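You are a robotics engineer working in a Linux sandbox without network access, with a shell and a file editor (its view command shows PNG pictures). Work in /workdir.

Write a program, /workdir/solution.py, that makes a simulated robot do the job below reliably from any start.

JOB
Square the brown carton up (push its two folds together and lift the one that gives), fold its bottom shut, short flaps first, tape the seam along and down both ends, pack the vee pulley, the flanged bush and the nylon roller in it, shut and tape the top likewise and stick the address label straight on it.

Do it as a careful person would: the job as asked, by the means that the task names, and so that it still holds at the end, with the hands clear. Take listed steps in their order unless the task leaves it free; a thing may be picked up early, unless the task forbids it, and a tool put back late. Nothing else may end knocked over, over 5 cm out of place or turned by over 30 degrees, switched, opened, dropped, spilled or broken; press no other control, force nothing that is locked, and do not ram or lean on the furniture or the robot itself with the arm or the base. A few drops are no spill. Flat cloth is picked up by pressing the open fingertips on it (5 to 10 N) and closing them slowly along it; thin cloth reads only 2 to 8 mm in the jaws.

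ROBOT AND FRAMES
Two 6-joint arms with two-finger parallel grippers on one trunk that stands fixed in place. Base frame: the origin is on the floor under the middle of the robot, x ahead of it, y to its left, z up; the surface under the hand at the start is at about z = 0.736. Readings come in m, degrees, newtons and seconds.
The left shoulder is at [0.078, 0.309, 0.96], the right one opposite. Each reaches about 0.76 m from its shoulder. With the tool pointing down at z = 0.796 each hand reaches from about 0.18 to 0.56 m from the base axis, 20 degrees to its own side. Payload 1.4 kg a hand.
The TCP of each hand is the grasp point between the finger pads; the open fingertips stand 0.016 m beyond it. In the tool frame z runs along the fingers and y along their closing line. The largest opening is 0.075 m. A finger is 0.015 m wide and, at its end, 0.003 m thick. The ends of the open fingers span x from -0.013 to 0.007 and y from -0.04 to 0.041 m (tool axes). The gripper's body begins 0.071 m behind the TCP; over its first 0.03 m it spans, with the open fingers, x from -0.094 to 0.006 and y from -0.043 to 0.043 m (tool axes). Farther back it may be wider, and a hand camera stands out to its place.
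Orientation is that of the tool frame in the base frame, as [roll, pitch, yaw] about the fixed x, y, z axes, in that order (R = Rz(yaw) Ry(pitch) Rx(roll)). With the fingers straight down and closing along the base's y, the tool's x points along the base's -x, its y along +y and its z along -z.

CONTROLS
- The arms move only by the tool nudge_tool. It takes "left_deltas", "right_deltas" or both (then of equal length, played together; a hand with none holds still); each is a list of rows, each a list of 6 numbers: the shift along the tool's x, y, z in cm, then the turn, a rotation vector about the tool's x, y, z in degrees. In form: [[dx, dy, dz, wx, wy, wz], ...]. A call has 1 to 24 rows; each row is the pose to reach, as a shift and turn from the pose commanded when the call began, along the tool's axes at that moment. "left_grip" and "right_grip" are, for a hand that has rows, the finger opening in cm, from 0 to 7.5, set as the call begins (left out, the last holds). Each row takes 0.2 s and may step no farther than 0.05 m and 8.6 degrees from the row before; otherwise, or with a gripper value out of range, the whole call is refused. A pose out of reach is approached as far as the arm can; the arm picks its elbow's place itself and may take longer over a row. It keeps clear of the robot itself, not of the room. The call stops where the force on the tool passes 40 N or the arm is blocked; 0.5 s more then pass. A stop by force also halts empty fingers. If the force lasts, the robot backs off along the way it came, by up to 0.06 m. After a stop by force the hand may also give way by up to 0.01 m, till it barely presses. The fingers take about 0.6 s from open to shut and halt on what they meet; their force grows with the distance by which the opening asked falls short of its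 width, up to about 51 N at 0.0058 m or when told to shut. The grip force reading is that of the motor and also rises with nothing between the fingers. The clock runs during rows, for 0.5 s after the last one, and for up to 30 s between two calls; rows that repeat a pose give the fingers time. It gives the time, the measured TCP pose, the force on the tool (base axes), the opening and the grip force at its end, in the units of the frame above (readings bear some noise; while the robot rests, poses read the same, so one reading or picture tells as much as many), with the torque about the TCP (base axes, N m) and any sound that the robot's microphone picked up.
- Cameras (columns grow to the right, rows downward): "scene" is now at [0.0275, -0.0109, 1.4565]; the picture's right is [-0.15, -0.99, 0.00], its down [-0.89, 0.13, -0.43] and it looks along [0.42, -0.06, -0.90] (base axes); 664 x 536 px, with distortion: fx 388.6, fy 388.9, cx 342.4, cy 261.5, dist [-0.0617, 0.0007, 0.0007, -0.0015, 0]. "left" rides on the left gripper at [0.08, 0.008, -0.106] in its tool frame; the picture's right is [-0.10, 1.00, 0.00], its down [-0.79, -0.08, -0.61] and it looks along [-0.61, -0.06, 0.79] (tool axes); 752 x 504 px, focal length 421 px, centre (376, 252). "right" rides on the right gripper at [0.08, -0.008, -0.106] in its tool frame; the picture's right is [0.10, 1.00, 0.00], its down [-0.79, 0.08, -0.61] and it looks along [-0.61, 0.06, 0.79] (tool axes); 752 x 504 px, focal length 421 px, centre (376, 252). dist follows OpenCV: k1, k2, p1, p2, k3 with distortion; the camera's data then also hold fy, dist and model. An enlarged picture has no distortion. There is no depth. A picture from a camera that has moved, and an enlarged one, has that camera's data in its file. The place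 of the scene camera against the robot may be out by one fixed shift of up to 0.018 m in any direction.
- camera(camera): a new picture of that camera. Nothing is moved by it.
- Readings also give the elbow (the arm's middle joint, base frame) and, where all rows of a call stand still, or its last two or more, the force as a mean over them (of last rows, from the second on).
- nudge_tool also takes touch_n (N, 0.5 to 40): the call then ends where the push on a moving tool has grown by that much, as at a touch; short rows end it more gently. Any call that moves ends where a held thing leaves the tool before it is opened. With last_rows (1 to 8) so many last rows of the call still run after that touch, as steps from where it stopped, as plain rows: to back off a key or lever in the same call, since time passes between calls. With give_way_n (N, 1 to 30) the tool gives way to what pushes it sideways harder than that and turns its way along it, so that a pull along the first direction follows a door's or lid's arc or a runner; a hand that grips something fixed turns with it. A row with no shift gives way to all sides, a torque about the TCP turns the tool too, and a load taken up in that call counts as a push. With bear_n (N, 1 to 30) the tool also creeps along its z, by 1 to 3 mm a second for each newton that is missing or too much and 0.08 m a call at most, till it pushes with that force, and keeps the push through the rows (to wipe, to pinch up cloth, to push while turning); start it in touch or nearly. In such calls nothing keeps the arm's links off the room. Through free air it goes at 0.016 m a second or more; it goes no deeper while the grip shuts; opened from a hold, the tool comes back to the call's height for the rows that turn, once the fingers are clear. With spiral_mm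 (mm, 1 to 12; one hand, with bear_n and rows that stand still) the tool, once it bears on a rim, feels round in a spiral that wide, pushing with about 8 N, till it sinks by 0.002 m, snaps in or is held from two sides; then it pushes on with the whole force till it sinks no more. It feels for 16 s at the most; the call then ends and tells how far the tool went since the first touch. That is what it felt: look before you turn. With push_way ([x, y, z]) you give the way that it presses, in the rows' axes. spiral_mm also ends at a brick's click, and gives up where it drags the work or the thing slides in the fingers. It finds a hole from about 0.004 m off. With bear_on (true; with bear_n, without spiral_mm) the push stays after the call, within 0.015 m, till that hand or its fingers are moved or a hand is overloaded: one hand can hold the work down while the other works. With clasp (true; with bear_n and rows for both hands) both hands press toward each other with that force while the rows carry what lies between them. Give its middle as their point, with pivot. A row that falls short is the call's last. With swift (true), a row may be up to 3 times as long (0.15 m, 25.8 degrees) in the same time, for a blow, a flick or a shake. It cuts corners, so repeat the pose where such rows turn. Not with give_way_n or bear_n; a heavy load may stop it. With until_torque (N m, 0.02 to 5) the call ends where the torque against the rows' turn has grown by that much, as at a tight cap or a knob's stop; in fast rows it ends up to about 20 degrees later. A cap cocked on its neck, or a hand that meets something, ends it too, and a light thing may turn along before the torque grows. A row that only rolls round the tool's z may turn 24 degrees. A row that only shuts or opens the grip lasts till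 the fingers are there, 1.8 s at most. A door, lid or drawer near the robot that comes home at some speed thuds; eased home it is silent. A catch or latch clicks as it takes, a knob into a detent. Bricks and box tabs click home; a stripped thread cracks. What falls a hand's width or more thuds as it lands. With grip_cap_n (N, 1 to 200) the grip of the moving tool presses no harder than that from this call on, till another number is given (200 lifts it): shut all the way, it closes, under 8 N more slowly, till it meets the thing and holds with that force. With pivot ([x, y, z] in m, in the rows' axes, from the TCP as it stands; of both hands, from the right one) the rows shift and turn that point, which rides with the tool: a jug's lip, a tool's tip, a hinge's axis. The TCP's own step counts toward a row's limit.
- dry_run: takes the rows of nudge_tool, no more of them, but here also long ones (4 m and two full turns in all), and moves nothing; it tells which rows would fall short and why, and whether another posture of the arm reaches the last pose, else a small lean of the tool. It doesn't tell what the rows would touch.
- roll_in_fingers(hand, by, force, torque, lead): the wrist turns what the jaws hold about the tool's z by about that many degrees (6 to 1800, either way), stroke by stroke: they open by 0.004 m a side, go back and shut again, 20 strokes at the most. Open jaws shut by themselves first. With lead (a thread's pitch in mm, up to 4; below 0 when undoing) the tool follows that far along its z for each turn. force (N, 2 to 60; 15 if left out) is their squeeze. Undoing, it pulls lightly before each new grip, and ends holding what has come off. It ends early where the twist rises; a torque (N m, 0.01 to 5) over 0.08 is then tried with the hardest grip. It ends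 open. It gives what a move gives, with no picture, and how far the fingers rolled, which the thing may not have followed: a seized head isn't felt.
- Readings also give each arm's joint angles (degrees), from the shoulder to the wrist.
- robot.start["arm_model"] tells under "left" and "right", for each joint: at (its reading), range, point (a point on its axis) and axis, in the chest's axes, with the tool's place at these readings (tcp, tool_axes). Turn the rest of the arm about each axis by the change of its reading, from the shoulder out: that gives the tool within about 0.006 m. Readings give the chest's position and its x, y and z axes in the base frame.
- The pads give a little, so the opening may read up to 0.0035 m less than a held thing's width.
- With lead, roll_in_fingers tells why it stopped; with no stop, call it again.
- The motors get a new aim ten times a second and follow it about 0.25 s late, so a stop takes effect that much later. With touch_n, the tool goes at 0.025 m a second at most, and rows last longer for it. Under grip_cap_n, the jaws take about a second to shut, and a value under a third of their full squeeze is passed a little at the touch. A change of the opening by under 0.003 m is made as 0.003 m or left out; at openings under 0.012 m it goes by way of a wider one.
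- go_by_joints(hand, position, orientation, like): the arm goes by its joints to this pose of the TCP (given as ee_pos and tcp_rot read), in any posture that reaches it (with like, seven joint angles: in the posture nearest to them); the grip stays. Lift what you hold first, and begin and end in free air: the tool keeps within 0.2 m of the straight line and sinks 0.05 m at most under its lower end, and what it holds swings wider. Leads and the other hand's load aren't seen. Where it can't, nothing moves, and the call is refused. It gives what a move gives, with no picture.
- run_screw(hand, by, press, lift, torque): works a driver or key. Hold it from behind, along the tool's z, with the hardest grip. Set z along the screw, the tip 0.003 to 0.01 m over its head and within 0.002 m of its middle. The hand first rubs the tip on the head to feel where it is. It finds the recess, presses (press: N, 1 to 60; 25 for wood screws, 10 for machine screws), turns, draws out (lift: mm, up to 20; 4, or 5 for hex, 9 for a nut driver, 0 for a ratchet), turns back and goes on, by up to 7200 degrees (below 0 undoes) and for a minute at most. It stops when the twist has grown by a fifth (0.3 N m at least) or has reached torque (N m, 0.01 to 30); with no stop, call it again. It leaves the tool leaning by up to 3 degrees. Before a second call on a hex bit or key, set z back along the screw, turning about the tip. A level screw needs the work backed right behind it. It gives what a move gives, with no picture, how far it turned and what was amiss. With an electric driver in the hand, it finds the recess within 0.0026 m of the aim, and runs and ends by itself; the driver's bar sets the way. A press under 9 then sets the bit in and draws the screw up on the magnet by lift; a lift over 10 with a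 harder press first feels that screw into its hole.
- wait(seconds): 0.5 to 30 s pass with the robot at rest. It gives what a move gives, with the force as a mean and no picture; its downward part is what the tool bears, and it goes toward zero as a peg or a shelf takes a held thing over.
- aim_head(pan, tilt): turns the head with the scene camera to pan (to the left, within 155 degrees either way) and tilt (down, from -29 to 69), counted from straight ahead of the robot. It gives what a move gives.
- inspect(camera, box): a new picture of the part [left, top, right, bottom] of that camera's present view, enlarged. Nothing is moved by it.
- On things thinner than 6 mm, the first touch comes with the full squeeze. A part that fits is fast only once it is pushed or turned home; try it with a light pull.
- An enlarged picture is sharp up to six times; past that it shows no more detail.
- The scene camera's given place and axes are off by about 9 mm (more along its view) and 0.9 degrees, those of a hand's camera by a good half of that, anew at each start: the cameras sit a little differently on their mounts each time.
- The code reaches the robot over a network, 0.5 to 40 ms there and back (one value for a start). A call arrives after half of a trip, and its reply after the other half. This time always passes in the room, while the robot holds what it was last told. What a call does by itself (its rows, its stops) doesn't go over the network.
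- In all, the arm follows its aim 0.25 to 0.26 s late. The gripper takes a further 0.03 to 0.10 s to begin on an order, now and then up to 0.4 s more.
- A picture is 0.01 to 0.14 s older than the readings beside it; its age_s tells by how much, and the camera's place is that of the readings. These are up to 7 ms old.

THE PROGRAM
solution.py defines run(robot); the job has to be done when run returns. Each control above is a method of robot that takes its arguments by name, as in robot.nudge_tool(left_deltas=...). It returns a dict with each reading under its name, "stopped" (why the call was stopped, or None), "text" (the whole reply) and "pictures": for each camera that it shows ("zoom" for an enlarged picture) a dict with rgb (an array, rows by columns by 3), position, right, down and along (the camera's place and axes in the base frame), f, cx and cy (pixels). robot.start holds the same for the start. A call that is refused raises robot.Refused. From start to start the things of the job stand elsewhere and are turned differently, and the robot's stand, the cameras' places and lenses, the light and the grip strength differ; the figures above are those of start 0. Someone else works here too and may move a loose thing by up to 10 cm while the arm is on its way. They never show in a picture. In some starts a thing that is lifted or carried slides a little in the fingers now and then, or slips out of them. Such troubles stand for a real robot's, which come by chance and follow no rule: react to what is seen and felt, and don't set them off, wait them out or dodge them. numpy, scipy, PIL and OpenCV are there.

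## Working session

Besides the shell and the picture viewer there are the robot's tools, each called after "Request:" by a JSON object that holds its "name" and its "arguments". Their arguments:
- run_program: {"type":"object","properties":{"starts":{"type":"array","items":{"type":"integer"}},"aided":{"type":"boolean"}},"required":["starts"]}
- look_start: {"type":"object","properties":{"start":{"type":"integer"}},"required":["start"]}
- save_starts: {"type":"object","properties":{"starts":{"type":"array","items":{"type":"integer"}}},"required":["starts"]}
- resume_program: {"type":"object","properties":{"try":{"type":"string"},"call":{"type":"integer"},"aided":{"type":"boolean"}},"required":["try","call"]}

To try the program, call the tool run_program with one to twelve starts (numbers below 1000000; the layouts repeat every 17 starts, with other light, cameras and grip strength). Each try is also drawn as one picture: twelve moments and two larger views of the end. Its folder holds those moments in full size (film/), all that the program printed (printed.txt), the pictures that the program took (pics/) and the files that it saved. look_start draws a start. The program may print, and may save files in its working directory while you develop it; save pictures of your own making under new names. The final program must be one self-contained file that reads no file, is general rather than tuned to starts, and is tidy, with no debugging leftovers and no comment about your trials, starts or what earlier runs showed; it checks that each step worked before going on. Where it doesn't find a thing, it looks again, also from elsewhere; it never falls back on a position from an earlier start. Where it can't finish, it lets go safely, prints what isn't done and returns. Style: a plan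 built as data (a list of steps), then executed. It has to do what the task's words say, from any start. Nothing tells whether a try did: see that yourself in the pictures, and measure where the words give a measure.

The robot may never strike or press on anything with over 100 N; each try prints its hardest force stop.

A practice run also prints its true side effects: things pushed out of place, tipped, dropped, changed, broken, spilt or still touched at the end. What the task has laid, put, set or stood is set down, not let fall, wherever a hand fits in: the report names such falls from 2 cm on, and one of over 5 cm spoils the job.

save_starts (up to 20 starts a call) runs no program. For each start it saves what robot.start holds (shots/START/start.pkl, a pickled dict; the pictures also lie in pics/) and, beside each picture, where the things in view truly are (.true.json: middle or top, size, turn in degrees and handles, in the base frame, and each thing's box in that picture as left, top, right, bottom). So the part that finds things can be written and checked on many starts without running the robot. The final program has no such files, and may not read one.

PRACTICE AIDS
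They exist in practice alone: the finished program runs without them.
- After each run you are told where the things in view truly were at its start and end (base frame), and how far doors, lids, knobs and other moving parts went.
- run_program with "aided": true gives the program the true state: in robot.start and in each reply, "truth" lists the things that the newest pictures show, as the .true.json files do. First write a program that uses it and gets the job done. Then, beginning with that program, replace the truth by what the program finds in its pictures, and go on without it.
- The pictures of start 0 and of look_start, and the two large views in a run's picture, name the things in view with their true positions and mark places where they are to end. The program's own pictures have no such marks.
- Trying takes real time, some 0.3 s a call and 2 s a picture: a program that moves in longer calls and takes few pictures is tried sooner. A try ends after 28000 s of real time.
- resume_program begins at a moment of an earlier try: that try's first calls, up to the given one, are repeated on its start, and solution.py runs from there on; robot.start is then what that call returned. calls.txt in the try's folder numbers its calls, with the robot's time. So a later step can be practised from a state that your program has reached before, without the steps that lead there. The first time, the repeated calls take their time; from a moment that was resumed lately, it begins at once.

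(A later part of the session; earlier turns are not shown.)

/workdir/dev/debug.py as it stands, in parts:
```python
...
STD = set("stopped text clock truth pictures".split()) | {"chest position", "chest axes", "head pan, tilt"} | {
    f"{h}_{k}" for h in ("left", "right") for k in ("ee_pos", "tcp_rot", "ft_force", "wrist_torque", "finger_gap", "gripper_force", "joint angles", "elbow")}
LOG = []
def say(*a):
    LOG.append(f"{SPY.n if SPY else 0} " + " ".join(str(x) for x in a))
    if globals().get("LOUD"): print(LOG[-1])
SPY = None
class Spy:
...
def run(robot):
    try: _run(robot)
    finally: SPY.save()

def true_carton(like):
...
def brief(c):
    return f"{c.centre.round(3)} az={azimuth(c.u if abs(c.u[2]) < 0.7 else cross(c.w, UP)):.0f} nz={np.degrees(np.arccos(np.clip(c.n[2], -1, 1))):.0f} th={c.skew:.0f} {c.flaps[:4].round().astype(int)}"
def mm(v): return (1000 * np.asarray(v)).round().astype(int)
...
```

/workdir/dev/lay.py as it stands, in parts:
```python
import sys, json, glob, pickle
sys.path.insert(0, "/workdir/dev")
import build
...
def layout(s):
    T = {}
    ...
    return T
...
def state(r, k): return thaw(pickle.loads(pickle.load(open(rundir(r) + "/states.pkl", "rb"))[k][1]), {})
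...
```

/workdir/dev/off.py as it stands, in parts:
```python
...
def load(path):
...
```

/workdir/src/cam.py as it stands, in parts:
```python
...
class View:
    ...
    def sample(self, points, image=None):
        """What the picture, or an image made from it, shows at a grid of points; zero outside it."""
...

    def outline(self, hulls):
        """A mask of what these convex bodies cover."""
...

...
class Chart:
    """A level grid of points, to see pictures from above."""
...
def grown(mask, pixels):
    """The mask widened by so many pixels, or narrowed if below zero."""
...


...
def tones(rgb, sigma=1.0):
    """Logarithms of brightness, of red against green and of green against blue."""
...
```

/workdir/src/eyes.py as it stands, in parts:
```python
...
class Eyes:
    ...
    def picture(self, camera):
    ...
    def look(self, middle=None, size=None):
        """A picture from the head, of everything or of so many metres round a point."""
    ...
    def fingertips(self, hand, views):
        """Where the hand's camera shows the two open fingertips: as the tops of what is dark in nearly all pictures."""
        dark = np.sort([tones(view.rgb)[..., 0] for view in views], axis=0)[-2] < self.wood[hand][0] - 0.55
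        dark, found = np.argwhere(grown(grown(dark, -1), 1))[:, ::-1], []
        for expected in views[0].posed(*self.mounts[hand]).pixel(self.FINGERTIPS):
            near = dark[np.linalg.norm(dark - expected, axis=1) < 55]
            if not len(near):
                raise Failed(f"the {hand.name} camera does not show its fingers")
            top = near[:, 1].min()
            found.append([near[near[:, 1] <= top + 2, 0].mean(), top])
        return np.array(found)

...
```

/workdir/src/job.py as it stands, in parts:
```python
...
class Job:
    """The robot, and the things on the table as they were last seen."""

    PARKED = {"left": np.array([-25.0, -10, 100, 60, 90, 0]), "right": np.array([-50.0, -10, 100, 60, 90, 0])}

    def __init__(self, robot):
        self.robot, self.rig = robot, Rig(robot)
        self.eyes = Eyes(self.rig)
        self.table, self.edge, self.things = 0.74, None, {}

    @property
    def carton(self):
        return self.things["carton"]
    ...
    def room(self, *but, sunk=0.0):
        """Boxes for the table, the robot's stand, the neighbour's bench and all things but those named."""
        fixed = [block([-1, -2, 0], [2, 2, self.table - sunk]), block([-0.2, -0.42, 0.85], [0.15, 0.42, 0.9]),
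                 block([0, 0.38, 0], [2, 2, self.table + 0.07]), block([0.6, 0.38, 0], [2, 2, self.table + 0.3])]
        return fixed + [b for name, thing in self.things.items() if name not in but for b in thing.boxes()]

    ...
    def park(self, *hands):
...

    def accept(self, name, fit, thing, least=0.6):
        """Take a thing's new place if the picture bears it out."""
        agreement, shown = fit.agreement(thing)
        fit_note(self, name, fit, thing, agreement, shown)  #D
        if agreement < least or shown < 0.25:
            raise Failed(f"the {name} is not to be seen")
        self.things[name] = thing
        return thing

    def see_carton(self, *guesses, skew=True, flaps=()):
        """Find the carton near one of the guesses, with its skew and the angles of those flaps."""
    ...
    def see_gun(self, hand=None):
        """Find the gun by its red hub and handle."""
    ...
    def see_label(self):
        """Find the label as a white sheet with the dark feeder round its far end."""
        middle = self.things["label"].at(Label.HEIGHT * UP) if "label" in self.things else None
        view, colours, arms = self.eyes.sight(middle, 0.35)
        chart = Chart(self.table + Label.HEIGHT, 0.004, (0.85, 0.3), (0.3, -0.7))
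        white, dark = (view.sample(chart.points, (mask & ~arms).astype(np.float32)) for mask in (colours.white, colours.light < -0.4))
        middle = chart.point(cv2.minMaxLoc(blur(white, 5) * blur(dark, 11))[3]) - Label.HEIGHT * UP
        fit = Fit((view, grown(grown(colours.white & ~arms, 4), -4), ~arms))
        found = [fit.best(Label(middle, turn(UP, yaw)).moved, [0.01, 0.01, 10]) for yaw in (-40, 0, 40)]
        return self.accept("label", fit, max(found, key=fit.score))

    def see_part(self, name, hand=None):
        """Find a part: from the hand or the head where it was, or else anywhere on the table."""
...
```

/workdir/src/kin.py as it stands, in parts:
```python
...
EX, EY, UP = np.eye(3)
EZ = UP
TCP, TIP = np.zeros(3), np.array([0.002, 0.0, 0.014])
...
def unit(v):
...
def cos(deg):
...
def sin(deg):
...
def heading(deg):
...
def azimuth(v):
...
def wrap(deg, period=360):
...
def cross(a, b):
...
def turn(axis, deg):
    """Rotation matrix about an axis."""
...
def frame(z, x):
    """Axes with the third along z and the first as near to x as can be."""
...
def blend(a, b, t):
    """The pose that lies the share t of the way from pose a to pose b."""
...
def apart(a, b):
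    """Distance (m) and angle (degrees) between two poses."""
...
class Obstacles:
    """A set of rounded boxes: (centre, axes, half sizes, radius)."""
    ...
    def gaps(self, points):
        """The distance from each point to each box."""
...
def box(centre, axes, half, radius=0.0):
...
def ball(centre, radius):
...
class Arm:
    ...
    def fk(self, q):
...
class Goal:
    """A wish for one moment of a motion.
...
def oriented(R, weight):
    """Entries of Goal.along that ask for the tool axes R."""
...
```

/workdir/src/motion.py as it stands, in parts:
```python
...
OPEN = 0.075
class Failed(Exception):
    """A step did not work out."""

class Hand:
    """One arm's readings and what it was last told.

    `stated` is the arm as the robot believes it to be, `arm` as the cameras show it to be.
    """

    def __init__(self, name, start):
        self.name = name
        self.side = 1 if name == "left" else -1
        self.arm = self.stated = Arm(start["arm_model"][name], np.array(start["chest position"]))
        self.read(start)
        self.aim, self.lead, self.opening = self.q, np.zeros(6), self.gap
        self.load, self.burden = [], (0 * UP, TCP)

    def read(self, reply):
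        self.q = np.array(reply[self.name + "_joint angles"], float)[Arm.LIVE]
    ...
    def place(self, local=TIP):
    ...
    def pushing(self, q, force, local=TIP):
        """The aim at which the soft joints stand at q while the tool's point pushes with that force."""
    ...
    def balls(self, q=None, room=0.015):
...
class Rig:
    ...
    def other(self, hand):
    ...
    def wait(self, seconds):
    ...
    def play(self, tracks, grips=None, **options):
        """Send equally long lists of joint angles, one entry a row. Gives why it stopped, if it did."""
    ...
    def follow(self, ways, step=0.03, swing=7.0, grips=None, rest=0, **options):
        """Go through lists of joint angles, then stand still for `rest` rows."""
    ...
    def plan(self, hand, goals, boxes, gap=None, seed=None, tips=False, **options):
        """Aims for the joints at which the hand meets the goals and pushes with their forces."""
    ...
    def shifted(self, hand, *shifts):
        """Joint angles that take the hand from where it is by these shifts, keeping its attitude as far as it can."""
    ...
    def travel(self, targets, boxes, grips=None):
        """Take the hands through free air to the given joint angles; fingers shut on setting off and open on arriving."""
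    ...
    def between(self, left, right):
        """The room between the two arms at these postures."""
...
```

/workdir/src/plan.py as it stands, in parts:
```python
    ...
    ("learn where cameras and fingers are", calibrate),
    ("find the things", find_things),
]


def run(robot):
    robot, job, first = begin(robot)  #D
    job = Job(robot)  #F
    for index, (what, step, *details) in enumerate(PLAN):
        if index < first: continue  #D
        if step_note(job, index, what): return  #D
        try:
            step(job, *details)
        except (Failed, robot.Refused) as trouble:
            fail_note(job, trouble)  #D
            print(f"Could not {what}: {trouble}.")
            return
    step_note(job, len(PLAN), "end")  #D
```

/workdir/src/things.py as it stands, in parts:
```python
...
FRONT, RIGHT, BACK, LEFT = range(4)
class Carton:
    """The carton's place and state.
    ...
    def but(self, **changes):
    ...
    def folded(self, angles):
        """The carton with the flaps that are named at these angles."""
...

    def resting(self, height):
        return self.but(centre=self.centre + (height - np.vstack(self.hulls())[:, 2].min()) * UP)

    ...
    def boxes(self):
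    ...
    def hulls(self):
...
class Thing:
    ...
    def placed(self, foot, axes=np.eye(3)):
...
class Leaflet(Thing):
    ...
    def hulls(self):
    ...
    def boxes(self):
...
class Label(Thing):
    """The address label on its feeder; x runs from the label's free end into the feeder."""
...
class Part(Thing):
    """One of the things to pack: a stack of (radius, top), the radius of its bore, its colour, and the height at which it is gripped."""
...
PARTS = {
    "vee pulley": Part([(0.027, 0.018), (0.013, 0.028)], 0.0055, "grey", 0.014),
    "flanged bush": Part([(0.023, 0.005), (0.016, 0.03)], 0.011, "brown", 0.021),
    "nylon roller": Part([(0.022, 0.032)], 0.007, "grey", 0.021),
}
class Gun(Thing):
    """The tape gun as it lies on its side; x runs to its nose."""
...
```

View /workdir/my/a.png

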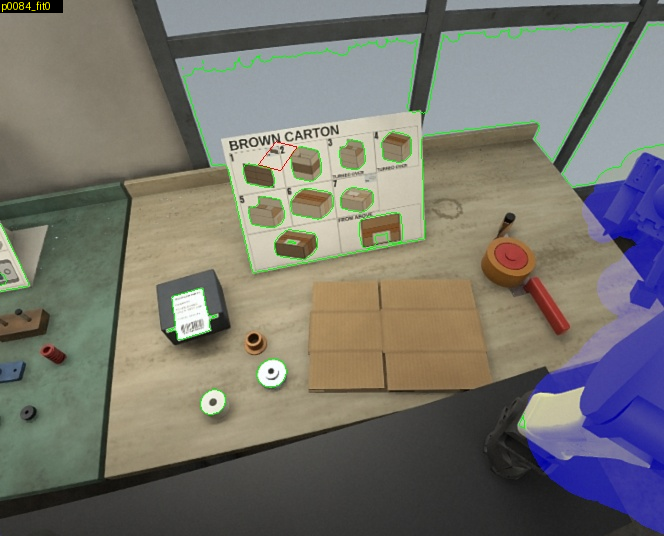

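```bash
cd /workdir && python3 - <<'EOF'
p='/workdir/src/job.py'; s=open(p).read()
s=s.replace('''        chart = Chart(self.table + Label.HEIGHT, 0.004, (0.85, 0.3), (0.3, -0.7))
        white, dark = (view.sample(chart.points, (mask & ~arms).astype(np.float32)) for mask in (colours.white, colours.light < -0.4))''','''        shown = ~arms & ~grown(view.outline(self.things["leaflet"].hulls()), 6)
        chart = Chart(self.table + Label.HEIGHT, 0.004, (0.8, 0.3), (0.3, -0.7))
        white, dark = (view.sample(chart.points, (mask & shown).astype(np.float32)) for mask in (colours.white, colours.light < -0.4))''')
s=s.replace("grown(grown(colours.white & ~arms, 4), -4), ~arms))","grown(grown(colours.white & shown, 4), -4), shown))")
s=s.replace('''        self.table, self.edge, self.things = 0.74, None, {}
''','''        self.table, self.edge, self.things = 0.74, None, {}
        self.flat = self.upright = self.gun_home = None
''')
s=s.replace('''    """The robot, and the things on the table as they were last seen."""''','''    """The robot, and the things on the table as they were last seen.

    `flat` and `upright` are the carton as it is to lie for squaring and to stand for all that follows.
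    """''')
s=s.replace('''    def accept(''','''    def approach(self, ways, gap=None):
        """Bring the hands through free air to where their ways begin."""
        self.rig.travel({hand: way[0] for hand, way in ways.items()}, self.room(), None if gap is None else dict.fromkeys(ways, gap))

    def let_go(self, hands, gap=OPEN, rise=0.06):
        self.rig.play({hand: [hand.aim] for hand in hands}, dict.fromkeys(hands, gap))
        self.rig.follow({hand: self.rig.shifted(hand, 0.02 * UP, rise * UP) for hand in hands}, step=0.02)

    def accept(''')
open(p,'w').write(s)
p='/workdir/src/eyes.py'; s=open(p).read()
s=s.replace("dark in nearly all pictures","dark in most pictures").replace("np.sort([tones(view.rgb)[..., 0] for view in views], axis=0)[-2] <","np.median([tones(view.rgb)[..., 0] for view in views], axis=0) <")
open(p,'w').write(s)
p='/workdir/src/motion.py'; s=open(p).read()
s=s.replace('''class Hand:''','''def legs(ways, first, last=None):
    """A part of each hand's way."""
    return {hand: way[first:last] for hand, way in ways.items()}


def first_that_works(attempt, choices, trouble):
    for choice in choices:
        try:
            return attempt(*choice)
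        except Failed:
            continue
    raise Failed(trouble)


class Hand:''',1)
s=s.replace('''        self.load, self.burden = [], (0 * UP, TCP)

''','''        self.carry()

    def carry(self, name=None, load=(), weight=0.0, at=TCP):
        """Note what the hand holds: balls that cover it and where its weight acts, in the tool's axes."""
        self.holds, self.load, self.burden = name, list(load), (weight * UP, at)

''')
open(p,'w').write(s)
p='/workdir/src/job.py'; s=open(p).read()
s=s.replace('''        return fixed + [b for name''','''        but += tuple(hand.holds for hand in self.rig.hands)
        return fixed + [b for name''').replace("all things but those named.","all things but those named or held.")
open(p,'w').write(s)
p='/workdir/src/survey.py'; s=open(p).read()
s+='''    job.gun_home = job.things["gun"]
    choose_places(job)


def choose_places(job):
    """Decide where the carton is to be squared up and where it is to stand, within both hands' reach and clear of what stays."""
    fixed = Obstacles([b for name in ("leaflet", "label", "gun") for b in job.things[name].boxes()])

    def lack(points, room):
        return np.maximum(room - fixed.gaps(points).min(axis=1), 0).max()

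    def flat_cost(flat):
        edges = flat.centre + np.array([[u, 0.02, n] for u in np.linspace(-0.18, 0.18, 5) for n in np.linspace(-0.123, 0.123, 5)]) @ flat.axes.T
        hands = flat.centre + np.array([[-0.26, 0.07, -0.05], [0.26, 0.04, -0.1], [0.26, 0.04, 0], [0.26, 0.04, 0.1]]) @ flat.axes.T
        return 5 * lack(edges, 0.03) + 2 * lack(hands, 0.04) + np.linalg.norm(flat.centre[:2] - [0.43, -0.22])

    def upright(bearing):
        foot = (job.rig.left.arm.point[0] + 0.535 * heading(bearing)) * [1, 1, 0] + job.table * UP
        return Carton(foot, turn(UP, bearing + 5)).resting(job.table)

    def upright_cost(bearing):
        carton = upright(bearing)
        hands = carton.centre + np.array([[0.24, 0, -0.03], [0.12, 0.09, -0.06], [0, 0.16, -0.06], [-0.1, 0.15, -0.06]]) @ carton.axes.T
        return lack(hands, 0.04) + 0.002 * abs(bearing + 45)

    flats = [Carton([x, y, job.carton.centre[2]], frame(-EX, -EY), Carton.FLAT) for x in np.arange(0.41, 0.46, 0.01) for y in np.arange(-0.28, -0.17, 0.01)]
    job.flat, job.upright = min(flats, key=flat_cost), upright(min(range(-53, -39), key=upright_cost))
    say("places", job.flat.centre, brief(job.upright))  #D
'''
open(p,'w').write(s)
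EOF
cat > src/flat.py <<'EOF'
# ---------------------------------------------------------------- squaring the carton up


def fingertip(point, toward, lean, camera, force=(0, 0, 0), weight=0.3):
    """The tip of the shut fingers at a point; they point that many degrees off straight down, and the camera is on the side given."""
    return Goal(point, oriented(frame(toward * sin(lean) - UP * cos(lean), camera), weight), force=force)


def dragged(carton, goal, share):
    centre, axes = blend((carton.centre, carton.axes), (goal.centre, goal.axes), share)
    return carton.but(centre=centre, axes=axes)


def drag(job):
    """Press a fingertip of each hand on the flat carton and slide it toward its place."""
    rig, carton = job.rig, job.carton

    def way(hand):
        spot = [-0.02 - 0.11 * hand.side, 0.004, 0.03]
        points = [c.centre + c.axes @ spot for c in (dragged(carton, job.flat, share) for share in np.linspace(0, 1, 4))]
        pull = 2 * unit(points[-1] - points[0] + 1e-6)
        stages = [(points[0] + 0.05 * UP, 0 * UP), (points[0], -5 * UP)] + [(point, pull - 5 * UP) for point in points[1:]]
        stages += [(points[-1], 0 * UP), (points[-1] + 0.05 * UP, 0 * UP)]
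        outward = heading(azimuth(points[1] - hand.arm.point[0]))
        return rig.plan(hand, [fingertip(point, outward, 20, -outward, force, 0.1) for point, force in stages], job.room("carton"), gap=0)

    ways = {hand: way(hand) for hand in rig.hands}
    job.approach(ways, 0)
    rig.follow(legs(ways, 1), step=0.012)
    job.carton = job.flat


def lay_straight(job):
    for _ in range(5):
        job.park()
        carton = find_flat_carton(job)
        if max(np.linalg.norm(carton.fold(sign) - job.flat.fold(sign)) for sign in (-1, 1)) < 0.022:
            return
        drag(job)
    raise Failed("the flat carton does not slide")


def open_up(job):
    """Push the two folds together, lift the right one, which gives, and bend the carton past square."""
    rig, (left, right) = job.rig, job.rig.hands
    lay_straight(job)
    flat = job.carton
    u, near = flat.u, flat.fold(-1) * [1, 1, 0] + job.table * UP

    def low(along, height, lean=30, push=0.0, press=0.0):
        return fingertip(near + along * u + height * UP, u, lean, flat.n, push * u - press * UP)

    def high(along, height, push=0.0, press=0.0):
        return fingertip(near + (Carton.LONG + Carton.SHORT + along) * u + height * UP, u, 0, flat.n, -push * u - press * UP)

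    def arc(angle, slide, push, off=0.0):
        wall = u * cos(angle) + UP * sin(angle)
        fold = near + (slide + Carton.LONG + 0.006 + off) * u + Carton.SHORT * wall - 0.006 * UP
        foot = low(slide - 0.003 - off, 0.008 if slide else 0.002, 55 if slide else 35, max(0, push * cos(angle)))
        return foot, fingertip(fold, u, max(0, angle - 90) / 2, flat.n, -push * wall)

    stages = [(low(-0.02, 0.045), high(0.02, 0.045)), (low(-0.02, 0.002, press=1), high(0.02, 0.002, press=1)),
              (low(-0.003, 0.002, push=4, press=1.5), high(0.006, 0.002, 4, 1)), (low(-0.003, 0.002, push=4, press=1.5), high(0.004, 0.03, 4, -1))]
    stages += [(low(-0.003, 0.002, push=push, press=3 - 0.08 * push), high(0.004, 0.03, push, 0.1 * push - 0.5)) for push in (22, 26, 30)]
    stages += [arc(25, 0, 14), arc(45, 0, 7), arc(65, 0, 3), arc(90, 0, 1), arc(90, 0.11, 1), arc(118, 0.11, 2)]
    stages += [arc(90, 0.11, 0), arc(60, 0.11, 0), arc(50, 0.11, 0, 0.025)]
    ways = {hand: rig.plan(hand, goals, job.room("carton"), gap=0) for hand, goals in zip(rig.hands, zip(*stages))}
    job.approach(ways, 0)
    rig.follow(legs(ways, 1, 4), step=0.012)
    st(job, "lifted")  #D
    for leg in (4, 5, 6):
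        rig.follow(legs(ways, leg, leg + 1), step=0.015, rest=2)
        st(job, f"pushed {mm(right.place() - left.place())}")  #D
    rig.follow(legs(ways, 7, 9), step=0.012)
    st(job, f"45 {mm(right.place() - left.place())}")  #D
    if np.linalg.norm(right.place() - left.place()) > Carton.LONG + Carton.SHORT - 0.003:
        rig.follow({hand: way[[3, 2, 1, 0]] for hand, way in ways.items()}, step=0.012)
        raise Failed("the fold does not give")
    rig.follow(legs(ways, 9, 13), step=0.012)
    st(job, "over", True)  #D
    rig.wait(10)
    rig.follow(legs(ways, 13), step=0.012)
    opened = flat.but(skew=55)
    job.carton = opened.but(centre=opened.centre + near + 0.11 * u - opened.fold(-1)).resting(job.table)
    job.park()
    if job.see_carton().skew < 35:
        raise Failed("the carton has fallen flat again")


def stand_up(job):
    """Take the lying carton by its upper bottom flap and stand it bottom up."""
    rig, right = job.rig, job.rig.right
    lying = job.carton
    standing = lying.but(centre=job.upright.centre - 0.07 * EY, axes=turn(UP, -85)).resting(job.table)
    start, end = (carton.flap(BACK, 0)[0] - 0.04 * carton.u for carton in (lying, standing))

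    def at(share, rise, lean, angle, back=0.0):
        u = unit(lying.u + share * (standing.u - lying.u))
        tool, flap = (frame(cross(UP, u) * cos(a) - UP * sin(a), u) for a in (lean, angle))
        return Goal(start + share * (end - start) + rise * UP - 0.066 * flap[:, 2] - back * tool[:, 2], oriented(tool, 0.4), local=TCP)

    goals = [at(0, 0, 35, 0, 0.05), at(0, 0, 35, 0), at(0, 0, 35, 25), at(0, 0.05, 60, 60), at(0.7, 0.05, 85, 85), at(1, 0.03, 95, 95), at(1, 0, 90, 90)]
    way = rig.plan(right, goals, job.room("carton"), gap=0.03)
    job.approach({right: way}, 0.06)
    rig.follow({right: way[1:2]}, step=0.015)
    rig.follow({right: way[2:3]}, step=0.008, grips={right: 0}, rest=3, grip_cap_n=200)
    st(job, "pinched", True)  #D
    check_pinch(job, [right])
    rig.follow({right: way[3:6]}, step=0.015, swing=5)
    st(job, "turned")  #D
    rig.follow({right: way[6:]}, step=0.01)
    job.carton = standing
    job.let_go([right])
    job.park()
    job.see_carton()


def set_square(job):
    """Bend the standing carton past square so that it stays square, and put it at the work place."""
    rig, goal = job.rig, job.upright

    def carry(*stages):
        cartons = [goal.but(centre=at + rise * UP, axes=turn(UP, seam), skew=skew) for at, rise, seam, skew in stages]
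        rig.follow({h: rig.plan(h, [short_pinch(c, h) for c in cartons], job.room("carton"), seed=h.q) for h in rig.hands}, step=0.015, swing=5)

    carton, seam = job.carton, azimuth(goal.u)
    pinch_shorts(job, rig.hands)
    st(job, "pinched")  #D
    carry((carton.centre, 0.015, azimuth(carton.u), carton.skew + 10), (goal.centre, 0.015, seam - 15, 100), (goal.centre, 0.015, seam - 35, 140))
    st(job, "over", True)  #D
    rig.wait(20)
    carry((goal.centre, 0.015, seam - 15, 110), (goal.centre, -0.004, seam, 90))
    job.carton = goal
    job.let_go(rig.hands)
    job.park()
    if abs(job.see_carton().skew - 90) > 12:
        raise Failed("the carton does not stay square")
EOF
cat > src/flaps.py <<'EOF'
# ---------------------------------------------------------------- flaps


def pinch_goal(carton, side, along, lean, angle=None, back=0.0, camera=1, force=(0, 0, 0), radius=0.06):
    """The fingers round a flap's free edge, leaning along its crease by that many degrees."""
    hinge, axes = carton.flap(side, angle)
    tool = axes @ frame([-cos(lean), 0, sin(lean)], [0, 0, -camera])
    return Goal(hinge + axes @ [radius, 0, along] - back * tool[:, 2], oriented(tool, 1.0), local=TCP, force=force)


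def short_side(hand):
    """A hand's short flap, where along its crease the hand works, and how it leans."""
    return (LEFT, 0.035, -5) if hand.side > 0 else (RIGHT, 0.018, -22)


def short_pinch(carton, hand, **options):
    return pinch_goal(carton, *short_side(hand), camera=-1, **options)


def check_pinch(job, hands):
    if min(hand.gap for hand in hands) < -1:
        raise Failed("the fingers missed the flap")


def pinch_shorts(job, hands):
    """Take hold of the short flaps, each with the hand on its side."""
    rig = job.rig
    ways = {h: rig.plan(h, [short_pinch(job.carton, h, back=back) for back in (0.06, 0.0)], job.room("carton"), gap=OPEN) for h in hands}
    job.approach(ways, OPEN)
    rig.follow(legs(ways, 1), step=0.015)
    rig.follow(legs(ways, 1), grips=dict.fromkeys(hands, 0), grip_cap_n=200)
    check_pinch(job, hands)


def push_goal(carton, hand, angle, inward=1, push=0.0, off=0.0, up=0.0):
    """One finger of the open hand against the short flap on its side, to push it in (1) or out (-1)."""
    side, along, lean = short_side(hand)
    hinge, upright = carton.flap(side, 0)
    axes = carton.flap(side, angle)[1]
    tool = upright @ frame([-cos(lean), 0, sin(lean)], EZ)
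    finger = [-0.003, 0.04 * inward * np.sign(tool[:, 1] @ upright[:, 1]), 0.015]
    below_edge = carton.flap(side, inward * max(inward * angle, 20))[1][:, 0] * np.interp(angle, [90, 135], [0.018, 0.03])
    point = hinge + axes @ [carton.FLAP, -0.002 * inward, along] - below_edge + upright @ [up, -off * inward, 0]
    return Goal(point, oriented(tool, 0.6), local=finger, force=push * (inward * axes[:, 1] - 0.25 * UP))


def push_short(job, hand, end, force):
    """Push a short flap round to that angle, while the other hand holds the opposite one."""
    rig, anchor, carton, side = job.rig, job.rig.other(hand), job.carton, short_side(hand)[0]
    start = carton.flaps[side]
    inward = np.sign(end - start)
    goals = [push_goal(carton, hand, start, inward, off=0.022, up=up) for up in (0.055, 0)] + [push_goal(carton, hand, start, inward)]
    for angle in np.arange(end, start, -20 * inward)[::-1]:
        goals.append(push_goal(carton, hand, angle, inward, force * np.interp(abs(angle - start), [0, 20], [0.5, 1])))
    way = rig.plan(hand, goals, job.room("carton"), gap=OPEN)
    job.approach({hand: way}, OPEN)
    brace = [anchor.pushing(anchor.aim, -0.7 * goal.force * [1, 1, 0] - UP) for goal in goals]
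    rig.follow({hand: way[1:], anchor: brace[1:-1] + [anchor.aim]}, step=0.012)
    job.carton = carton.folded({side: end})
    st(job, "pushed")  #D


def spread_flap(job):
    """Bend the near short flap outward, which makes room for the hand."""
    pinch_shorts(job, [job.rig.right])
    push_short(job, job.rig.left, -100, 4)
    job.rig.wait(8)
    job.let_go(job.rig.hands, rise=0.09)
    job.carton = job.carton.folded({LEFT: -60})
    job.park()
    if job.see_carton(flaps=[LEFT]).flaps[LEFT] > -35:
        raise Failed("the flap does not stay open")


def tuck_short(job, hand):
    """Push a short flap in and clamp it to its wall, bent well past shut."""
    rig, (side, along, _) = job.rig, short_side(hand)
    push_short(job, hand, 130, 5)
    hinge, upright = job.carton.flap(side, 0)
    clamp = Goal(hinge + upright @ [-0.034, 0.014, along], push_goal(job.carton, hand, 0).along, force=-4.5 * UP)
    rig.follow({hand: rig.plan(hand, [clamp], job.room("carton"), seed=hand.q)}, step=0.004, grips={hand: 0.024}, grip_cap_n=20, rest=4)
    st(job, "clamped", True)  #D


def fold_shorts(job):
    left, right = job.rig.hands
    pinch_shorts(job, [right])
    tuck_short(job, left)
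    job.let_go([right])
    tuck_short(job, right)
    job.rig.wait(12)
    job.let_go([left, right], 0.055, 0.13)
    job.carton = job.carton.folded({LEFT: 85, RIGHT: 85})
    job.park()
    job.see_carton()


def hold_shorts(job):
    """Keep both short flaps down with the open fingers of the right hand."""
    rig, right, carton = job.rig, job.rig.right, job.carton
    tool = carton.axes @ frame([0, -sin(8), -cos(8)], -EY)
    stages = (0.11, 0), (0.03, 0), (-0.014, 2)
    goals = [Goal(carton.rim + carton.axes @ [0, -0.042, height], oriented(tool, 0.6), force=-press * UP) for height, press in stages]
    way = rig.plan(right, goals, job.room("carton"), gap=OPEN)
    job.approach({right: way}, OPEN)
    rig.follow({right: way[1:]}, step=0.015)
    st(job, "holding", True)  #D


def crease_long(job, side, helper=None):
    """Take a long flap by its near end and roll it almost shut; the helper leaves once it covers the short flaps."""
    rig, left, carton = job.rig, job.rig.left, job.carton
    sign, start = 1 if side == BACK else -1, carton.flaps[side]

    def at(angle, press=0.0, back=0.0):
        return pinch_goal(carton, side, -0.089 * sign, 68 * sign, angle, back, sign, -press * UP, 0.044)

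    goals = [at(start, back=0.06), at(start), at(start, 4), at(15, 5), at(32, 6), at(50, 7), at(65, 8), at(80, 8), at(65, 3), at(45), at(45, back=0.06)]
    way = rig.plan(left, goals, job.room("carton"), gap=0.02)
    job.approach({left: way}, 0.05)
    rig.follow({left: way[1:2]}, step=0.015)
    rig.grip(left, 0, grip_cap_n=200)
    st(job, "pinched")  #D
    check_pinch(job, [left])
    if helper:
        hold_shorts(job)
    rig.follow({left: way[2:5]}, step=0.012, swing=5)
    st(job, "32", True)  #D
    if helper:
        rig.follow({helper: rig.shifted(helper, *np.array([[0, 0.005, 0.03], [0, 0.03, 0.08], [0.06, 0.03, 0.14]]) @ carton.axes.T)}, step=0.02)
    rig.follow({left: way[5:8]}, step=0.012, swing=5)
    st(job, "80", True)  #D
    rig.wait(10)
    rig.follow({left: way[8:10]}, step=0.012, swing=5)
    rig.grip(left, 0.03)
    rig.follow({left: way[10:]}, step=0.015)
    job.carton = carton.folded({side: 45})
    job.park()
    if job.see_carton(flaps=[side]).flaps[side] < 28:
        raise Failed("the long flap does not stay bent")


def fold_longs(job):
    crease_long(job, FRONT, job.rig.right)
    crease_long(job, BACK)


def hold_longs(job):
    """Press both long flaps shut with the left hand's fingers astride the seam."""
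    rig, left, carton = job.rig, job.rig.left, job.carton
    stages = (0.09, 0), (0.04, 0), (0.02, 10), (0.008, 16), (0.004, 19)
    goals = [fingertip(carton.rim - 0.04 * carton.u + height * UP, carton.u, 22, -carton.u, -press * UP, 0.6) for height, press in stages]
    way = rig.plan(left, goals, job.room("carton"), gap=OPEN)
    job.approach({left: way}, OPEN)
    rig.follow({left: way[1:3]}, step=0.012)
    rig.follow({left: way[3:4]}, step=0.01, grips={left: 0.05})
    rig.follow({left: way[4:]}, step=0.01, grips={left: 0.035})
    job.carton = carton.folded(dict.fromkeys(range(4), 90))
    rig.wait(10)
    st(job, "shut", True)  #D
EOF
cat > src/tape.py <<'EOF'
# ---------------------------------------------------------------- the tape gun

# The roller's way over the carton. Each entry: along the seam and above the rim (m), how far the surface
# there faces from up toward the far end and how far the gun leans (degrees), push and pull (N).
TAPE_ON = [(0.105, -0.045, 90, -15, 0, 0), (0.105, -0.045, 90, -15, 5, 2.5), (0.105, 0.002, 90, -15, 4, 2.5), (0.105, 0.016, 90, -15, 1.5, 2.5),
           (0.1, 0.002, 0, -15, 0, 1), (0.095, 0, 0, -15, 6, 1), (0.07, 0, 0, -10, 7, 2.5), (0.045, 0, 0, -10, 7, 2.5)]
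TAPE_OFF = [(0, 0, 0, 5, 7, 1.5), (-0.05, 0, 0, 25, 6, 1.5), (-0.095, 0, 0, 40, 5, 1.5), (-0.125, 0, 0, 45, 2, 1.5),
            (-0.12, -0.015, -90, 48, 0, 1.5), (-0.105, -0.015, -90, 50, 4, 1.5), (-0.105, -0.05, -90, 52, 4, 1.5)]
TAPE_CUT = [(-0.105, -0.05, -90, 35, 4, 0), (-0.105, -0.05, -90, 20, 4, 0), (-0.125, -0.05, -90, 18, 0, 0), (-0.14, 0.05, -90, 18, 0, 0)]


def in_hand(point, camera=1):
    """A point of the held gun in the tool's axes; the hand's camera is on the nose's side (1) or the other (-1)."""
    return (point - Gun.GRIP) * [camera, -camera, -1]


def handle_goal(gun, camera, height):
    return Goal(gun.at(Gun.GRIP) + height * UP, oriented(frame(-UP, camera * gun.axes[:, 0]), 1.0), local=TCP)


def take_gun(job, camera):
    rig, hand, gun = job.rig, job.rig.right, job.see_gun()
    way = rig.plan(hand, [handle_goal(gun, camera, height) for height in (0.09, 0.045, 0.0)], job.room("gun"), gap=OPEN)
    job.approach({hand: way}, OPEN)
    rig.follow({hand: way[1:]}, step=0.02)
    rig.grip(hand, 0, grip_cap_n=200)
    if abs(hand.gap - Gun.HANDLE) > 0.006:
        raise Failed("the fingers missed the gun's handle")
    hand.carry("gun", [(*in_hand(point, camera), radius) for point, radius in Gun.BALLS], Gun.WEIGHT, in_hand(Gun.MASS, camera))
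    rig.follow({hand: rig.shifted(hand, 0.02 * UP)}, step=0.015)
    gun_note(job, "taken", camera)  #D


def lay_gun(job, gun, camera):
    rig, hand = job.rig, job.rig.right
    rig.follow({hand: rig.plan(hand, [handle_goal(gun, camera, 0.02)], job.room(sunk=0.03), seed=hand.q)}, step=0.02, swing=6)
    hand.carry()
    way = rig.plan(hand, [handle_goal(gun, camera, height) for height in (0.0, 0.09)], job.room("gun"), seed=hand.q)
    rig.follow({hand: way[:1]}, step=0.01)
    rig.grip(hand, OPEN)
    rig.follow({hand: way[1:]}, step=0.02)
    job.things["gun"] = gun


def gun_ready(job):
    """The gun, turned about its handle so that the wrist can take it the way it is needed."""
    grip = job.gun_home.at(Gun.GRIP)
    axes = turn(UP, azimuth(job.rig.right.arm.point[0] - grip) - 105)
    return Gun(grip - axes @ Gun.GRIP, axes)


def turn_gun(job, goal):
    job.park()
    take_gun(job, -1)
    lay_gun(job, goal, -1)
    job.park()
    gun = job.see_gun()
    if np.any(np.array(apart((gun.foot, gun.axes), (goal.foot, goal.axes))) > [0.02, 8]):
        raise Failed("the gun does not lie as it should")


def ready_gun(job):
    turn_gun(job, gun_ready(job))


def return_gun(job):
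    turn_gun(job, job.gun_home)


def roller_goal(carton, along, height, facing, pitch, push, pull):
    normal, ahead = carton.axes @ [sin(facing), 0, cos(facing)], carton.axes @ [-cos(facing), 0, sin(facing)]
    tool = carton.axes @ frame(EY, [sin(pitch), 0, -cos(pitch)])
    point = carton.rim + carton.axes @ [along, 0, height] + (Gun.ROLLER_RADIUS + Carton.BOARD / 2) * normal
    return Goal(point, [(EZ, tool[:, 2], 1.5), (EX, tool[:, 0], 0.5)], local=in_hand(Gun.ROLLER), force=pull * ahead - push * normal)


def hold_aside(job, way):
    """Move the left hand from the seam to a corner of the carton, out of the gun's way."""
    rig, (left, right), carton = job.rig, job.rig.hands, job.carton
    goals = [fingertip(carton.rim + carton.axes @ [-0.06, 0.06, height], -carton.w, 45, -carton.u, -press * UP)
             for height, press in ((0.03, 0), (0.004, 0), (0.002, 13))]
    aside = rig.plan(left, goals, job.room("carton") + [b for q in way for b in right.balls(q, 0.02)], gap=0)
    rig.follow({left: rig.shifted(left, 0.005 * UP, 0.03 * UP)}, step=0.015)
    rig.follow({left: aside[:1]}, grips={left: 0})
    rig.follow({left: aside[1:]}, step=0.012)


def tape_seam(job):
    """Hold the long flaps shut and run the gun up the far end, along the seam and down the near end."""
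    rig, (left, right) = job.rig, job.rig.hands
    hold_longs(job)
    carton = job.see_carton()
    take_gun(job, 1)
    rig.follow({right: rig.shifted(right, 0.05 * UP, 0.13 * UP)}, step=0.02)
    goals = [roller_goal(carton, *stage) for stage in [(0.135, -0.035, 90, -15, 0, 0)] + TAPE_ON + TAPE_OFF + TAPE_CUT]
    way = rig.plan(right, goals, job.room("carton"))
    job.approach({right: way})
    gun_note(job, "ready", 1, True)  #D

    def roll(first, last):
        held = left.aim
        for k in range(first, last):  #D
            rig.follow({right: way[k:k + 1], left: [left.pushing(held, -0.6 * goals[k].force * [1, 1, 0])]}, step=0.008, swing=3); gun_note(job, k, 1, k in (4, 8, 12, 15, 18))  #D
        rig.follow({right: way[first:last], left: [left.pushing(held, -0.6 * g.force * [1, 1, 0]) for g in goals[first:last]]}, step=0.008, swing=3)  #F

    half, rig.sounds = 1 + len(TAPE_ON), []
    roll(1, half)
    hold_aside(job, way[half:])
    roll(half, len(way))
    heard = " ".join(rig.sounds)
    rig.follow({left: rig.shifted(left, 0.005 * UP, 0.05 * UP + 0.03 * carton.w)}, step=0.015)
    job.park(left)
    job.approach({right: rig.plan(right, [handle_goal(gun_ready(job), 1, 0.1)], job.room())})
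    lay_gun(job, gun_ready(job), 1)
    job.park()
    job.see_carton()
    if "snap" not in heard:
        raise Failed("no tape was cut")
EOF
cat > src/turn.py <<'EOF'
# ---------------------------------------------------------------- turning the carton over


def tip_over(job, place, seam):
    """Clasp the carton by its long walls and roll it a quarter turn away from the robot."""
    rig, carton = job.rig, job.carton
    level = frame(UP, cross(carton.w, UP))
    swing = wrap(seam - azimuth(level[:, 0]))
    spot = -0.012 * EZ - 0.025 * level[:, 0] @ carton.axes

    def rolled(share, clear):
        axes = turn(UP, share * swing) @ turn(carton.w, 90 * share) @ carton.axes
        return carton.but(centre=carton.centre + share * (place - carton.centre), axes=axes).resting(job.table + clear)

    def at(hand, share, clear, squeeze, out=0.0):
        moved = rolled(share, clear)
        ahead = turn(UP, share * swing) @ level @ [cos(15 + 80 * share), 0, -sin(15 + 80 * share)]
        inward = -hand.side * moved.w
        tool = frame(ahead * cos(38) + inward * sin(38), cross(moved.w, ahead))
        return Goal(moved.centre + moved.axes @ spot - (carton.SHORT / 2 + 0.003 + out) * inward, oriented(tool, 0.3), force=squeeze * inward)

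    stages = [(0, 0, 0, 0.035), (0, 0, 0), (0, 0, 7), (0, 0.025, 7)] + [(share, 0.025, 7) for share in (0.25, 0.5, 0.75, 1)]
    stages += [(1, -0.004, 7), (1, 0, 0), (1, 0.005, 0, 0.035)]
    ways = {h: rig.plan(h, [at(h, *stage) for stage in stages], job.room("carton"), gap=0) for h in rig.hands}
    job.approach(ways, 0)
    rig.follow(legs(ways, 1, 3), step=0.01)
    st(job, "clasped")  #D
    rig.follow(legs(ways, 3, 9), step=0.015, swing=4)
    st(job, "down", True)  #D
    rig.follow(legs(ways, 9), step=0.01)
    job.carton = rolled(1, 0)
    job.park()
    job.see_carton(skew=False)


def turn_over(job):
    goal = job.upright
    tip_over(job, goal.centre, azimuth(goal.u) + 20)
    tip_over(job, goal.centre, azimuth(goal.u))
    job.carton = job.carton.other_end()
EOF
cat > src/pack.py <<'EOF'
# ---------------------------------------------------------------- the parts


def part_goal(part, foot, facing, lean):
    """The left hand round a part, facing that azimuth and leaning back by that many degrees."""
    tool = turn(UP, facing) @ frame([sin(lean), 0, -cos(lean)], -EX)
    return Goal(foot + part.hold * UP, oriented(tool, 0.8), [(EY, UP, 2.0)], local=Part.PADS)


def way_down(job, name, foot, lean):
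    """A way for the open left hand down onto a part that stands there."""
    hand = job.rig.left

    def facing(aside):
        goals = [part_goal(PARTS[name], foot + height * UP, azimuth(foot - hand.arm.point[0]) + aside, lean) for height in (0.07, 0.035, 0)]
        way = job.rig.plan(hand, goals, job.room(name, sunk=0.006), gap=OPEN, tips=True, margin=0.005)
        if abs(np.degrees(np.arccos(-hand.arm.fk(way[-1])[1][2, 2])) - lean) > 5:
            raise Failed("the wrist does not bend so far")
        return way

    return first_that_works(facing, [(aside,) for aside in (0, 30, -30, 60, -60)], f"the {name} is out of reach")


def pick(job, name, lean):
    rig, hand, part = job.rig, job.rig.left, job.things[name]
    job.approach({hand: way_down(job, name, part.foot, lean)}, OPEN)
    if np.linalg.norm(job.see_part(name, hand).foot - part.foot) > 0.015:
        raise Failed(f"the {name} has been moved")
    way = way_down(job, name, job.things[name].foot, lean)
    rig.follow({hand: way}, step=0.015)
    rig.grip(hand, 0, grip_cap_n=40)
    say("gap", hand.gap)  #D
    if abs(hand.gap - part.width) > 0.005:
        raise Failed(f"the fingers missed the {name}")
    hand.carry(name, [(*Part.PADS, part.radius)])
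    rig.follow({hand: way[1::-1]}, step=0.02)


def put(job, way):
    """Lower the part along the way, let it go and come back."""
    rig, hand = job.rig, job.rig.left
    job.approach({hand: way})
    if hand.gap < 0.01:
        raise Failed(f"the {hand.holds} has slipped out")
    rig.follow({hand: way[1:]}, step=0.015)
    part_note(job, hand.holds)  #D
    rig.grip(hand, min(OPEN, hand.gap + 0.014))
    part_note(job, hand.holds)  #D
    hand.carry()
    rig.follow({hand: way[-2::-1]}, step=0.02)


def elbow_room(job, points):
    """How far points on the table lie outside the room that the work on the carton takes."""
    goal = job.upright
    room = [ball(goal.centre - 0.12 * UP, 0.23), ball(goal.centre - 0.12 * UP - 0.17 * goal.u, 0.14)]
    if job.carton.skew < 20:
        room += [box(c.centre, c.axes, [0.18, 0, 0.123], 0.06) for c in (dragged(job.carton, job.flat, share) for share in (0, 0.5, 1))]
    return Obstacles(room).gaps(points).min(axis=-1)


def put_aside(job, name):
    """Move a part to a free spot from which it is easily taken again."""
    spots = Chart(job.table, 0.02, (0.6, 0.24), (0.3, 0)).points.reshape(-1, 3)
    others = Obstacles([b for key, thing in job.things.items() if key not in (name, "carton") for b in thing.boxes()])
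    reach = np.linalg.norm((spots - job.rig.left.arm.point[0])[:, :2], axis=1)
    inset = np.array([job.inset(spot) for spot in spots])
    merit = np.min([elbow_room(job, spots), others.gaps(spots + 0.015 * UP).min(axis=1) - 0.06, 3 * (inset - 0.04), 0.5 - reach, reach - 0.27], axis=0)
    ranked = spots[np.argsort(-np.minimum(merit, 0.005) + 0.02 * inset)[:4]]

    def ways(spot, lean):
        way_down(job, name, job.things[name].foot, lean)
        return spot, lean, way_down(job, name, spot, lean)

    spot, lean, way = first_that_works(ways, [(spot, lean) for spot in ranked for lean in (30, 45, 10, 60)], f"the {name} is out of reach")
    pick(job, name, lean)
    put(job, way)
    job.things[name] = PARTS[name].placed(spot)
    job.see_part(name, job.rig.left)


def make_room(job):
    """Move the parts out of the carton's way, the nearest first."""
    for name in sorted(PARTS, key=lambda name: np.linalg.norm(job.things[name].foot - job.rig.left.arm.point[0])):
        if elbow_room(job, job.things[name].foot) < -0.01:
            put_aside(job, name)


def pack(job, name, along, lean):
    """Stand a part on the carton's floor, so far along the seam from the middle."""
    rig, hand = job.rig, job.rig.left
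    part = job.see_part(name)
    try:
        way_down(job, name, part.foot, lean)
    except Failed:
        put_aside(job, name)
    pick(job, name, lean)
    carton = job.carton
    floor = carton.centre - (Carton.TALL / 2 - 0.006) * UP
    stages = [(along - 0.025, 0.2), (along - 0.02, 0.14), (along - 0.008, 0.08), (along, 0.04), (along, 0)]
    goals = [part_goal(part, floor + at * carton.u + height * UP, azimuth(carton.u), lean) for at, height in stages]
    put(job, rig.plan(hand, goals, job.room("carton"), gap=part.width))
    job.things[name] = part.placed(floor + along * carton.u)
    job.see_part(name, hand)
    del job.things[name]
    job.park()
    job.see_carton()
EOF
cat > src/label.py <<'EOF'
# ---------------------------------------------------------------- the label


def edge_goal(edge, ahead, tilt, forward, height):
    """The fingers at the label's near edge, pointing along it and down by the tilt, one above the other."""
    return Goal(edge + forward * ahead + height * UP, oriented(frame(ahead * cos(tilt) - UP * sin(tilt), cross(UP, ahead)), 1.0), local=TCP)


def take_label(job):
    rig, left, label = job.rig, job.rig.left, job.see_label()
    edge = label.at([-Label.LENGTH / 2, 0, Label.HEIGHT])
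    stages = (-0.05, 0.015), (0, 0), (-0.01, 0.02), (-0.03, 0.05), (-0.05, 0.11)
    way = rig.plan(left, [edge_goal(edge, label.axes[:, 0], 15, *stage) for stage in stages], job.room("label"), gap=0.03)
    job.approach({left: way}, 0.03)
    rig.follow({left: way[1:2]}, step=0.01)
    rig.grip(left, 0, grip_cap_n=200)
    rig.follow({left: way[2:]}, step=0.007)
    down = left.arm.fk(left.q)[1].T @ -UP
    left.carry(None, [(*(0.04 * EZ + 0.005 * down), 0.03), (*(0.075 * EZ + 0.02 * down), 0.03)])
    st(job, "label taken", "left")  #D


def stick_label(job):
    """Lay the label along the seam on the middle of a long flap, and dab it down with the other hand."""
    rig, (left, right), carton = job.rig, job.rig.hands, job.see_carton(skew=False)
    middle = carton.rim + 0.035 * carton.w + Carton.BOARD / 2 * UP
    stages = (0, 0.11), (0.02, 0.06), (0.008, 0.035), (0.002, 0.012), (0.002, 0.018), (-0.03, 0.018), (-0.06, 0.06)
    way = rig.plan(left, [edge_goal(middle - Label.LENGTH / 2 * carton.u, carton.u, 30, *stage) for stage in stages], job.room("carton"), gap=0)
    spots = [(0.025, 0)] + [(along, across) for along in (0, -0.035, 0.035) for across in (-0.015, 0.015)]
    goals = [fingertip(middle + carton.axes @ [*spot, height], carton.w, 20, -carton.w, -press * UP, 0.4)
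             for spot in spots for height, press in ((0.03, 0), (0.002, 0), (0.002, 4), (0.002, 0), (0.03, 0))]
    dabs = rig.plan(right, goals, job.room("carton"), gap=0)
    take_label(job)
    job.approach({left: way})
    rig.follow({left: way[1:4]}, step=0.008)
    left.carry()
    st(job, "laid", True, 0.3)  #D
    job.approach({right: dabs}, 0)
    rig.follow({right: dabs[1:3]}, step=0.012)
    rig.follow({left: way[4:5]}, grips={left: 0.013}, rest=2)
    rig.follow({left: way[5:]}, step=0.007)
    job.park(left)
    rig.follow({right: dabs[3:]}, step=0.012)
    job.park()
    st(job, "stuck", True, 0.3)  #D
EOF
python3 - <<'EOF'
p='/workdir/src/things.py'; s=open(p).read()
s=s.replace('''    def resting(''','''    def other_end(self):
        """The same carton, described from its other end."""
        return self.but(axes=self.axes * [1, -1, -1], skew=180 - self.skew, flaps=self.flaps[[6, 5, 4, 7, 2, 1, 0, 3]])

    def resting(''')
open(p,'w').write(s)
p='/workdir/src/plan.py'; s=open(p).read()
s=s.replace('''    ("find the things", find_things),
''','''    ("find the things", find_things),
    ("make room for the carton", make_room),
    ("square the carton up", open_up),
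    ("stand it bottom up", stand_up),
    ("set it square", set_square),
    ("lay the tape gun ready", ready_gun),
    ("fold the bottom's short flaps", fold_shorts),
    ("fold the bottom's long flaps", fold_longs),
    ("tape the bottom", tape_seam),
    ("turn the carton over", turn_over),
    ("open the top wide", spread_flap),
    ("pack the vee pulley", pack, "vee pulley", 0.068, 45),
    ("pack the flanged bush", pack, "flanged bush", 0.012, 12),
    ("pack the nylon roller", pack, "nylon roller", -0.044, 8),
    ("fold the top's short flaps", fold_shorts),
    ("fold the top's long flaps", fold_longs),
    ("tape the top", tape_seam),
    ("stick the label on", stick_label),
    ("put the tape gun back", return_gun),
''')
open(p,'w').write(s)
EOF
cat >> dev/debug.py <<'EOF'
def gun_note(job, tag, camera, pic=False):
    g, R, c = SPY.fresh.get("red tape gun") or SPY.fresh.get("tape gun"), job.rig.right, job.carton
    t = true_carton(c); s = f"gun {tag} gap {R.gap*1000:.1f} roller {mm(c.axes.T @ (R.place(in_hand(Gun.ROLLER)) - c.rim))}"
    if g and t: s += f" true-FK {mm(t.axes.T @ (g['centre'] - t.centre) - c.axes.T @ (R.place(in_hand(0.029 * UP, camera)) - c.centre))} {brief(t)}"
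    say(s)
    if pic and globals().get("PICS"): job.eyes.look(c.rim, 0.45); job.eyes.picture("right")
def part_note(job, name):
    t, c = SPY.fresh.get(name), true_carton(job.carton)
    if t: say(name, t["centre"], "tilt", t["tilt"], c and mm(c.axes.T @ (t["centre"] - c.centre)))
EOF
cat > dev/dry.py <<'EOF'
#!/usr/bin/env python3
"""dry.py RUN_START:STEP ... : kinematic stand-in from that step on"""
exec(open("/workdir/dev/lay.py").read())
DRY = True
os.makedirs("/tmp/dry", exist_ok=True); os.chdir("/tmp/dry")
D0 = pickle.load(open("/workdir/shots/6/start.pkl", "rb")); JOBS = []
class Fake:
    class Refused(Exception): pass
    start = {k: v for k, v in D0.items() if k != "truth"}; t = 0; close = 1
    def __getattr__(self, name):
        def call(**kw):
            job = JOBS[-1]; rig = job.rig; o = {k: v for k, v in self.start.items() if k in STD}; o.update(stopped=None, pictures={})
            if name == "nudge_tool": self.t += 0.5 + 0.2 * max(len(kw.get(h + "_deltas", [])) for h in ("left", "right"))
            if name == "wait": self.t += kw["seconds"]
            o["clock"] = self.t; rig.sounds.append("snap rip"); fr = [f.function for f in __import__("inspect").stack(0)]
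            for h in rig.hands:
                if h.opening > 0: h.fake = h.opening
                elif h.name + "_grip" in kw:
                    near = min((np.linalg.norm(h.place() - t.foot), t.width) for t in [t for t in job.things.values() if isinstance(t, Part)] + [PARTS["vee pulley"]])
                    h.fake = 0.022 if "take_gun" in fr else near[1] if "pick" in fr else 0.002
                o[h.name + "_joint angles"] = np.insert(h.aim, 2, 0); o[h.name + "_finger_gap"] = getattr(h, "fake", OPEN)
            d = rig.between(rig.left.aim, rig.right.aim)
            if d < 0.025: say("ARMS CLOSE", mm(d), fr[3:6])
            return o
        return call
def begin(robot):
    robot = Spy(robot); JOBS.append(state(*ARG)); return robot, JOBS[-1], ARG[1]
Job.see_carton = lambda self, *g, **k: self.carton
Job.see_gun = lambda self, *a, **k: self.things["gun"]
Job.see_label = lambda self, *a, **k: self.things["label"]
Job.see_part = lambda self, name, *a, **k: self.things[name]
find_flat_carton = lambda job: job.carton
st = gun_note = part_note = lambda *a, **k: None
if os.path.exists("/workdir/dev/dry_extra.py"): exec(open("/workdir/dev/dry_extra.py").read())
for a in [a for a in sys.argv[1:] if ":" in a]:
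    ARG = a.split(":")[0], int(a.split(":")[1]); LOG.clear(); t = time.time(); f = Fake(); run(f)
    print(a, f"sim {f.t:.0f} cpu {time.time() - t:.0f}", " | ".join(l.split(" ", 1)[1] if "==" not in l else "#" + l.split()[2] for l in LOG if "gap 0" not in l and "facing" not in l))
EOF
chmod +x dev/dry.py; dev/dry.py 54_1:2 54_2:2 54_3:2
```

```text
Traceback (most recent call last):
  File "/workdir/dev/dry.py", line 36, in <module>
    ARG = a.split(":")[0], int(a.split(":")[1]); LOG.clear(); t = time.time(); f = Fake(); run(f)
                                                                                           ~~~^^^
  File "src", line 2010, in run
  File "src", line 1926, in run
  File "src", line 1822, in make_room
  File "src", line 1792, in elbow_room
AttributeError: 'Job' object has no attribute 'upright'
```

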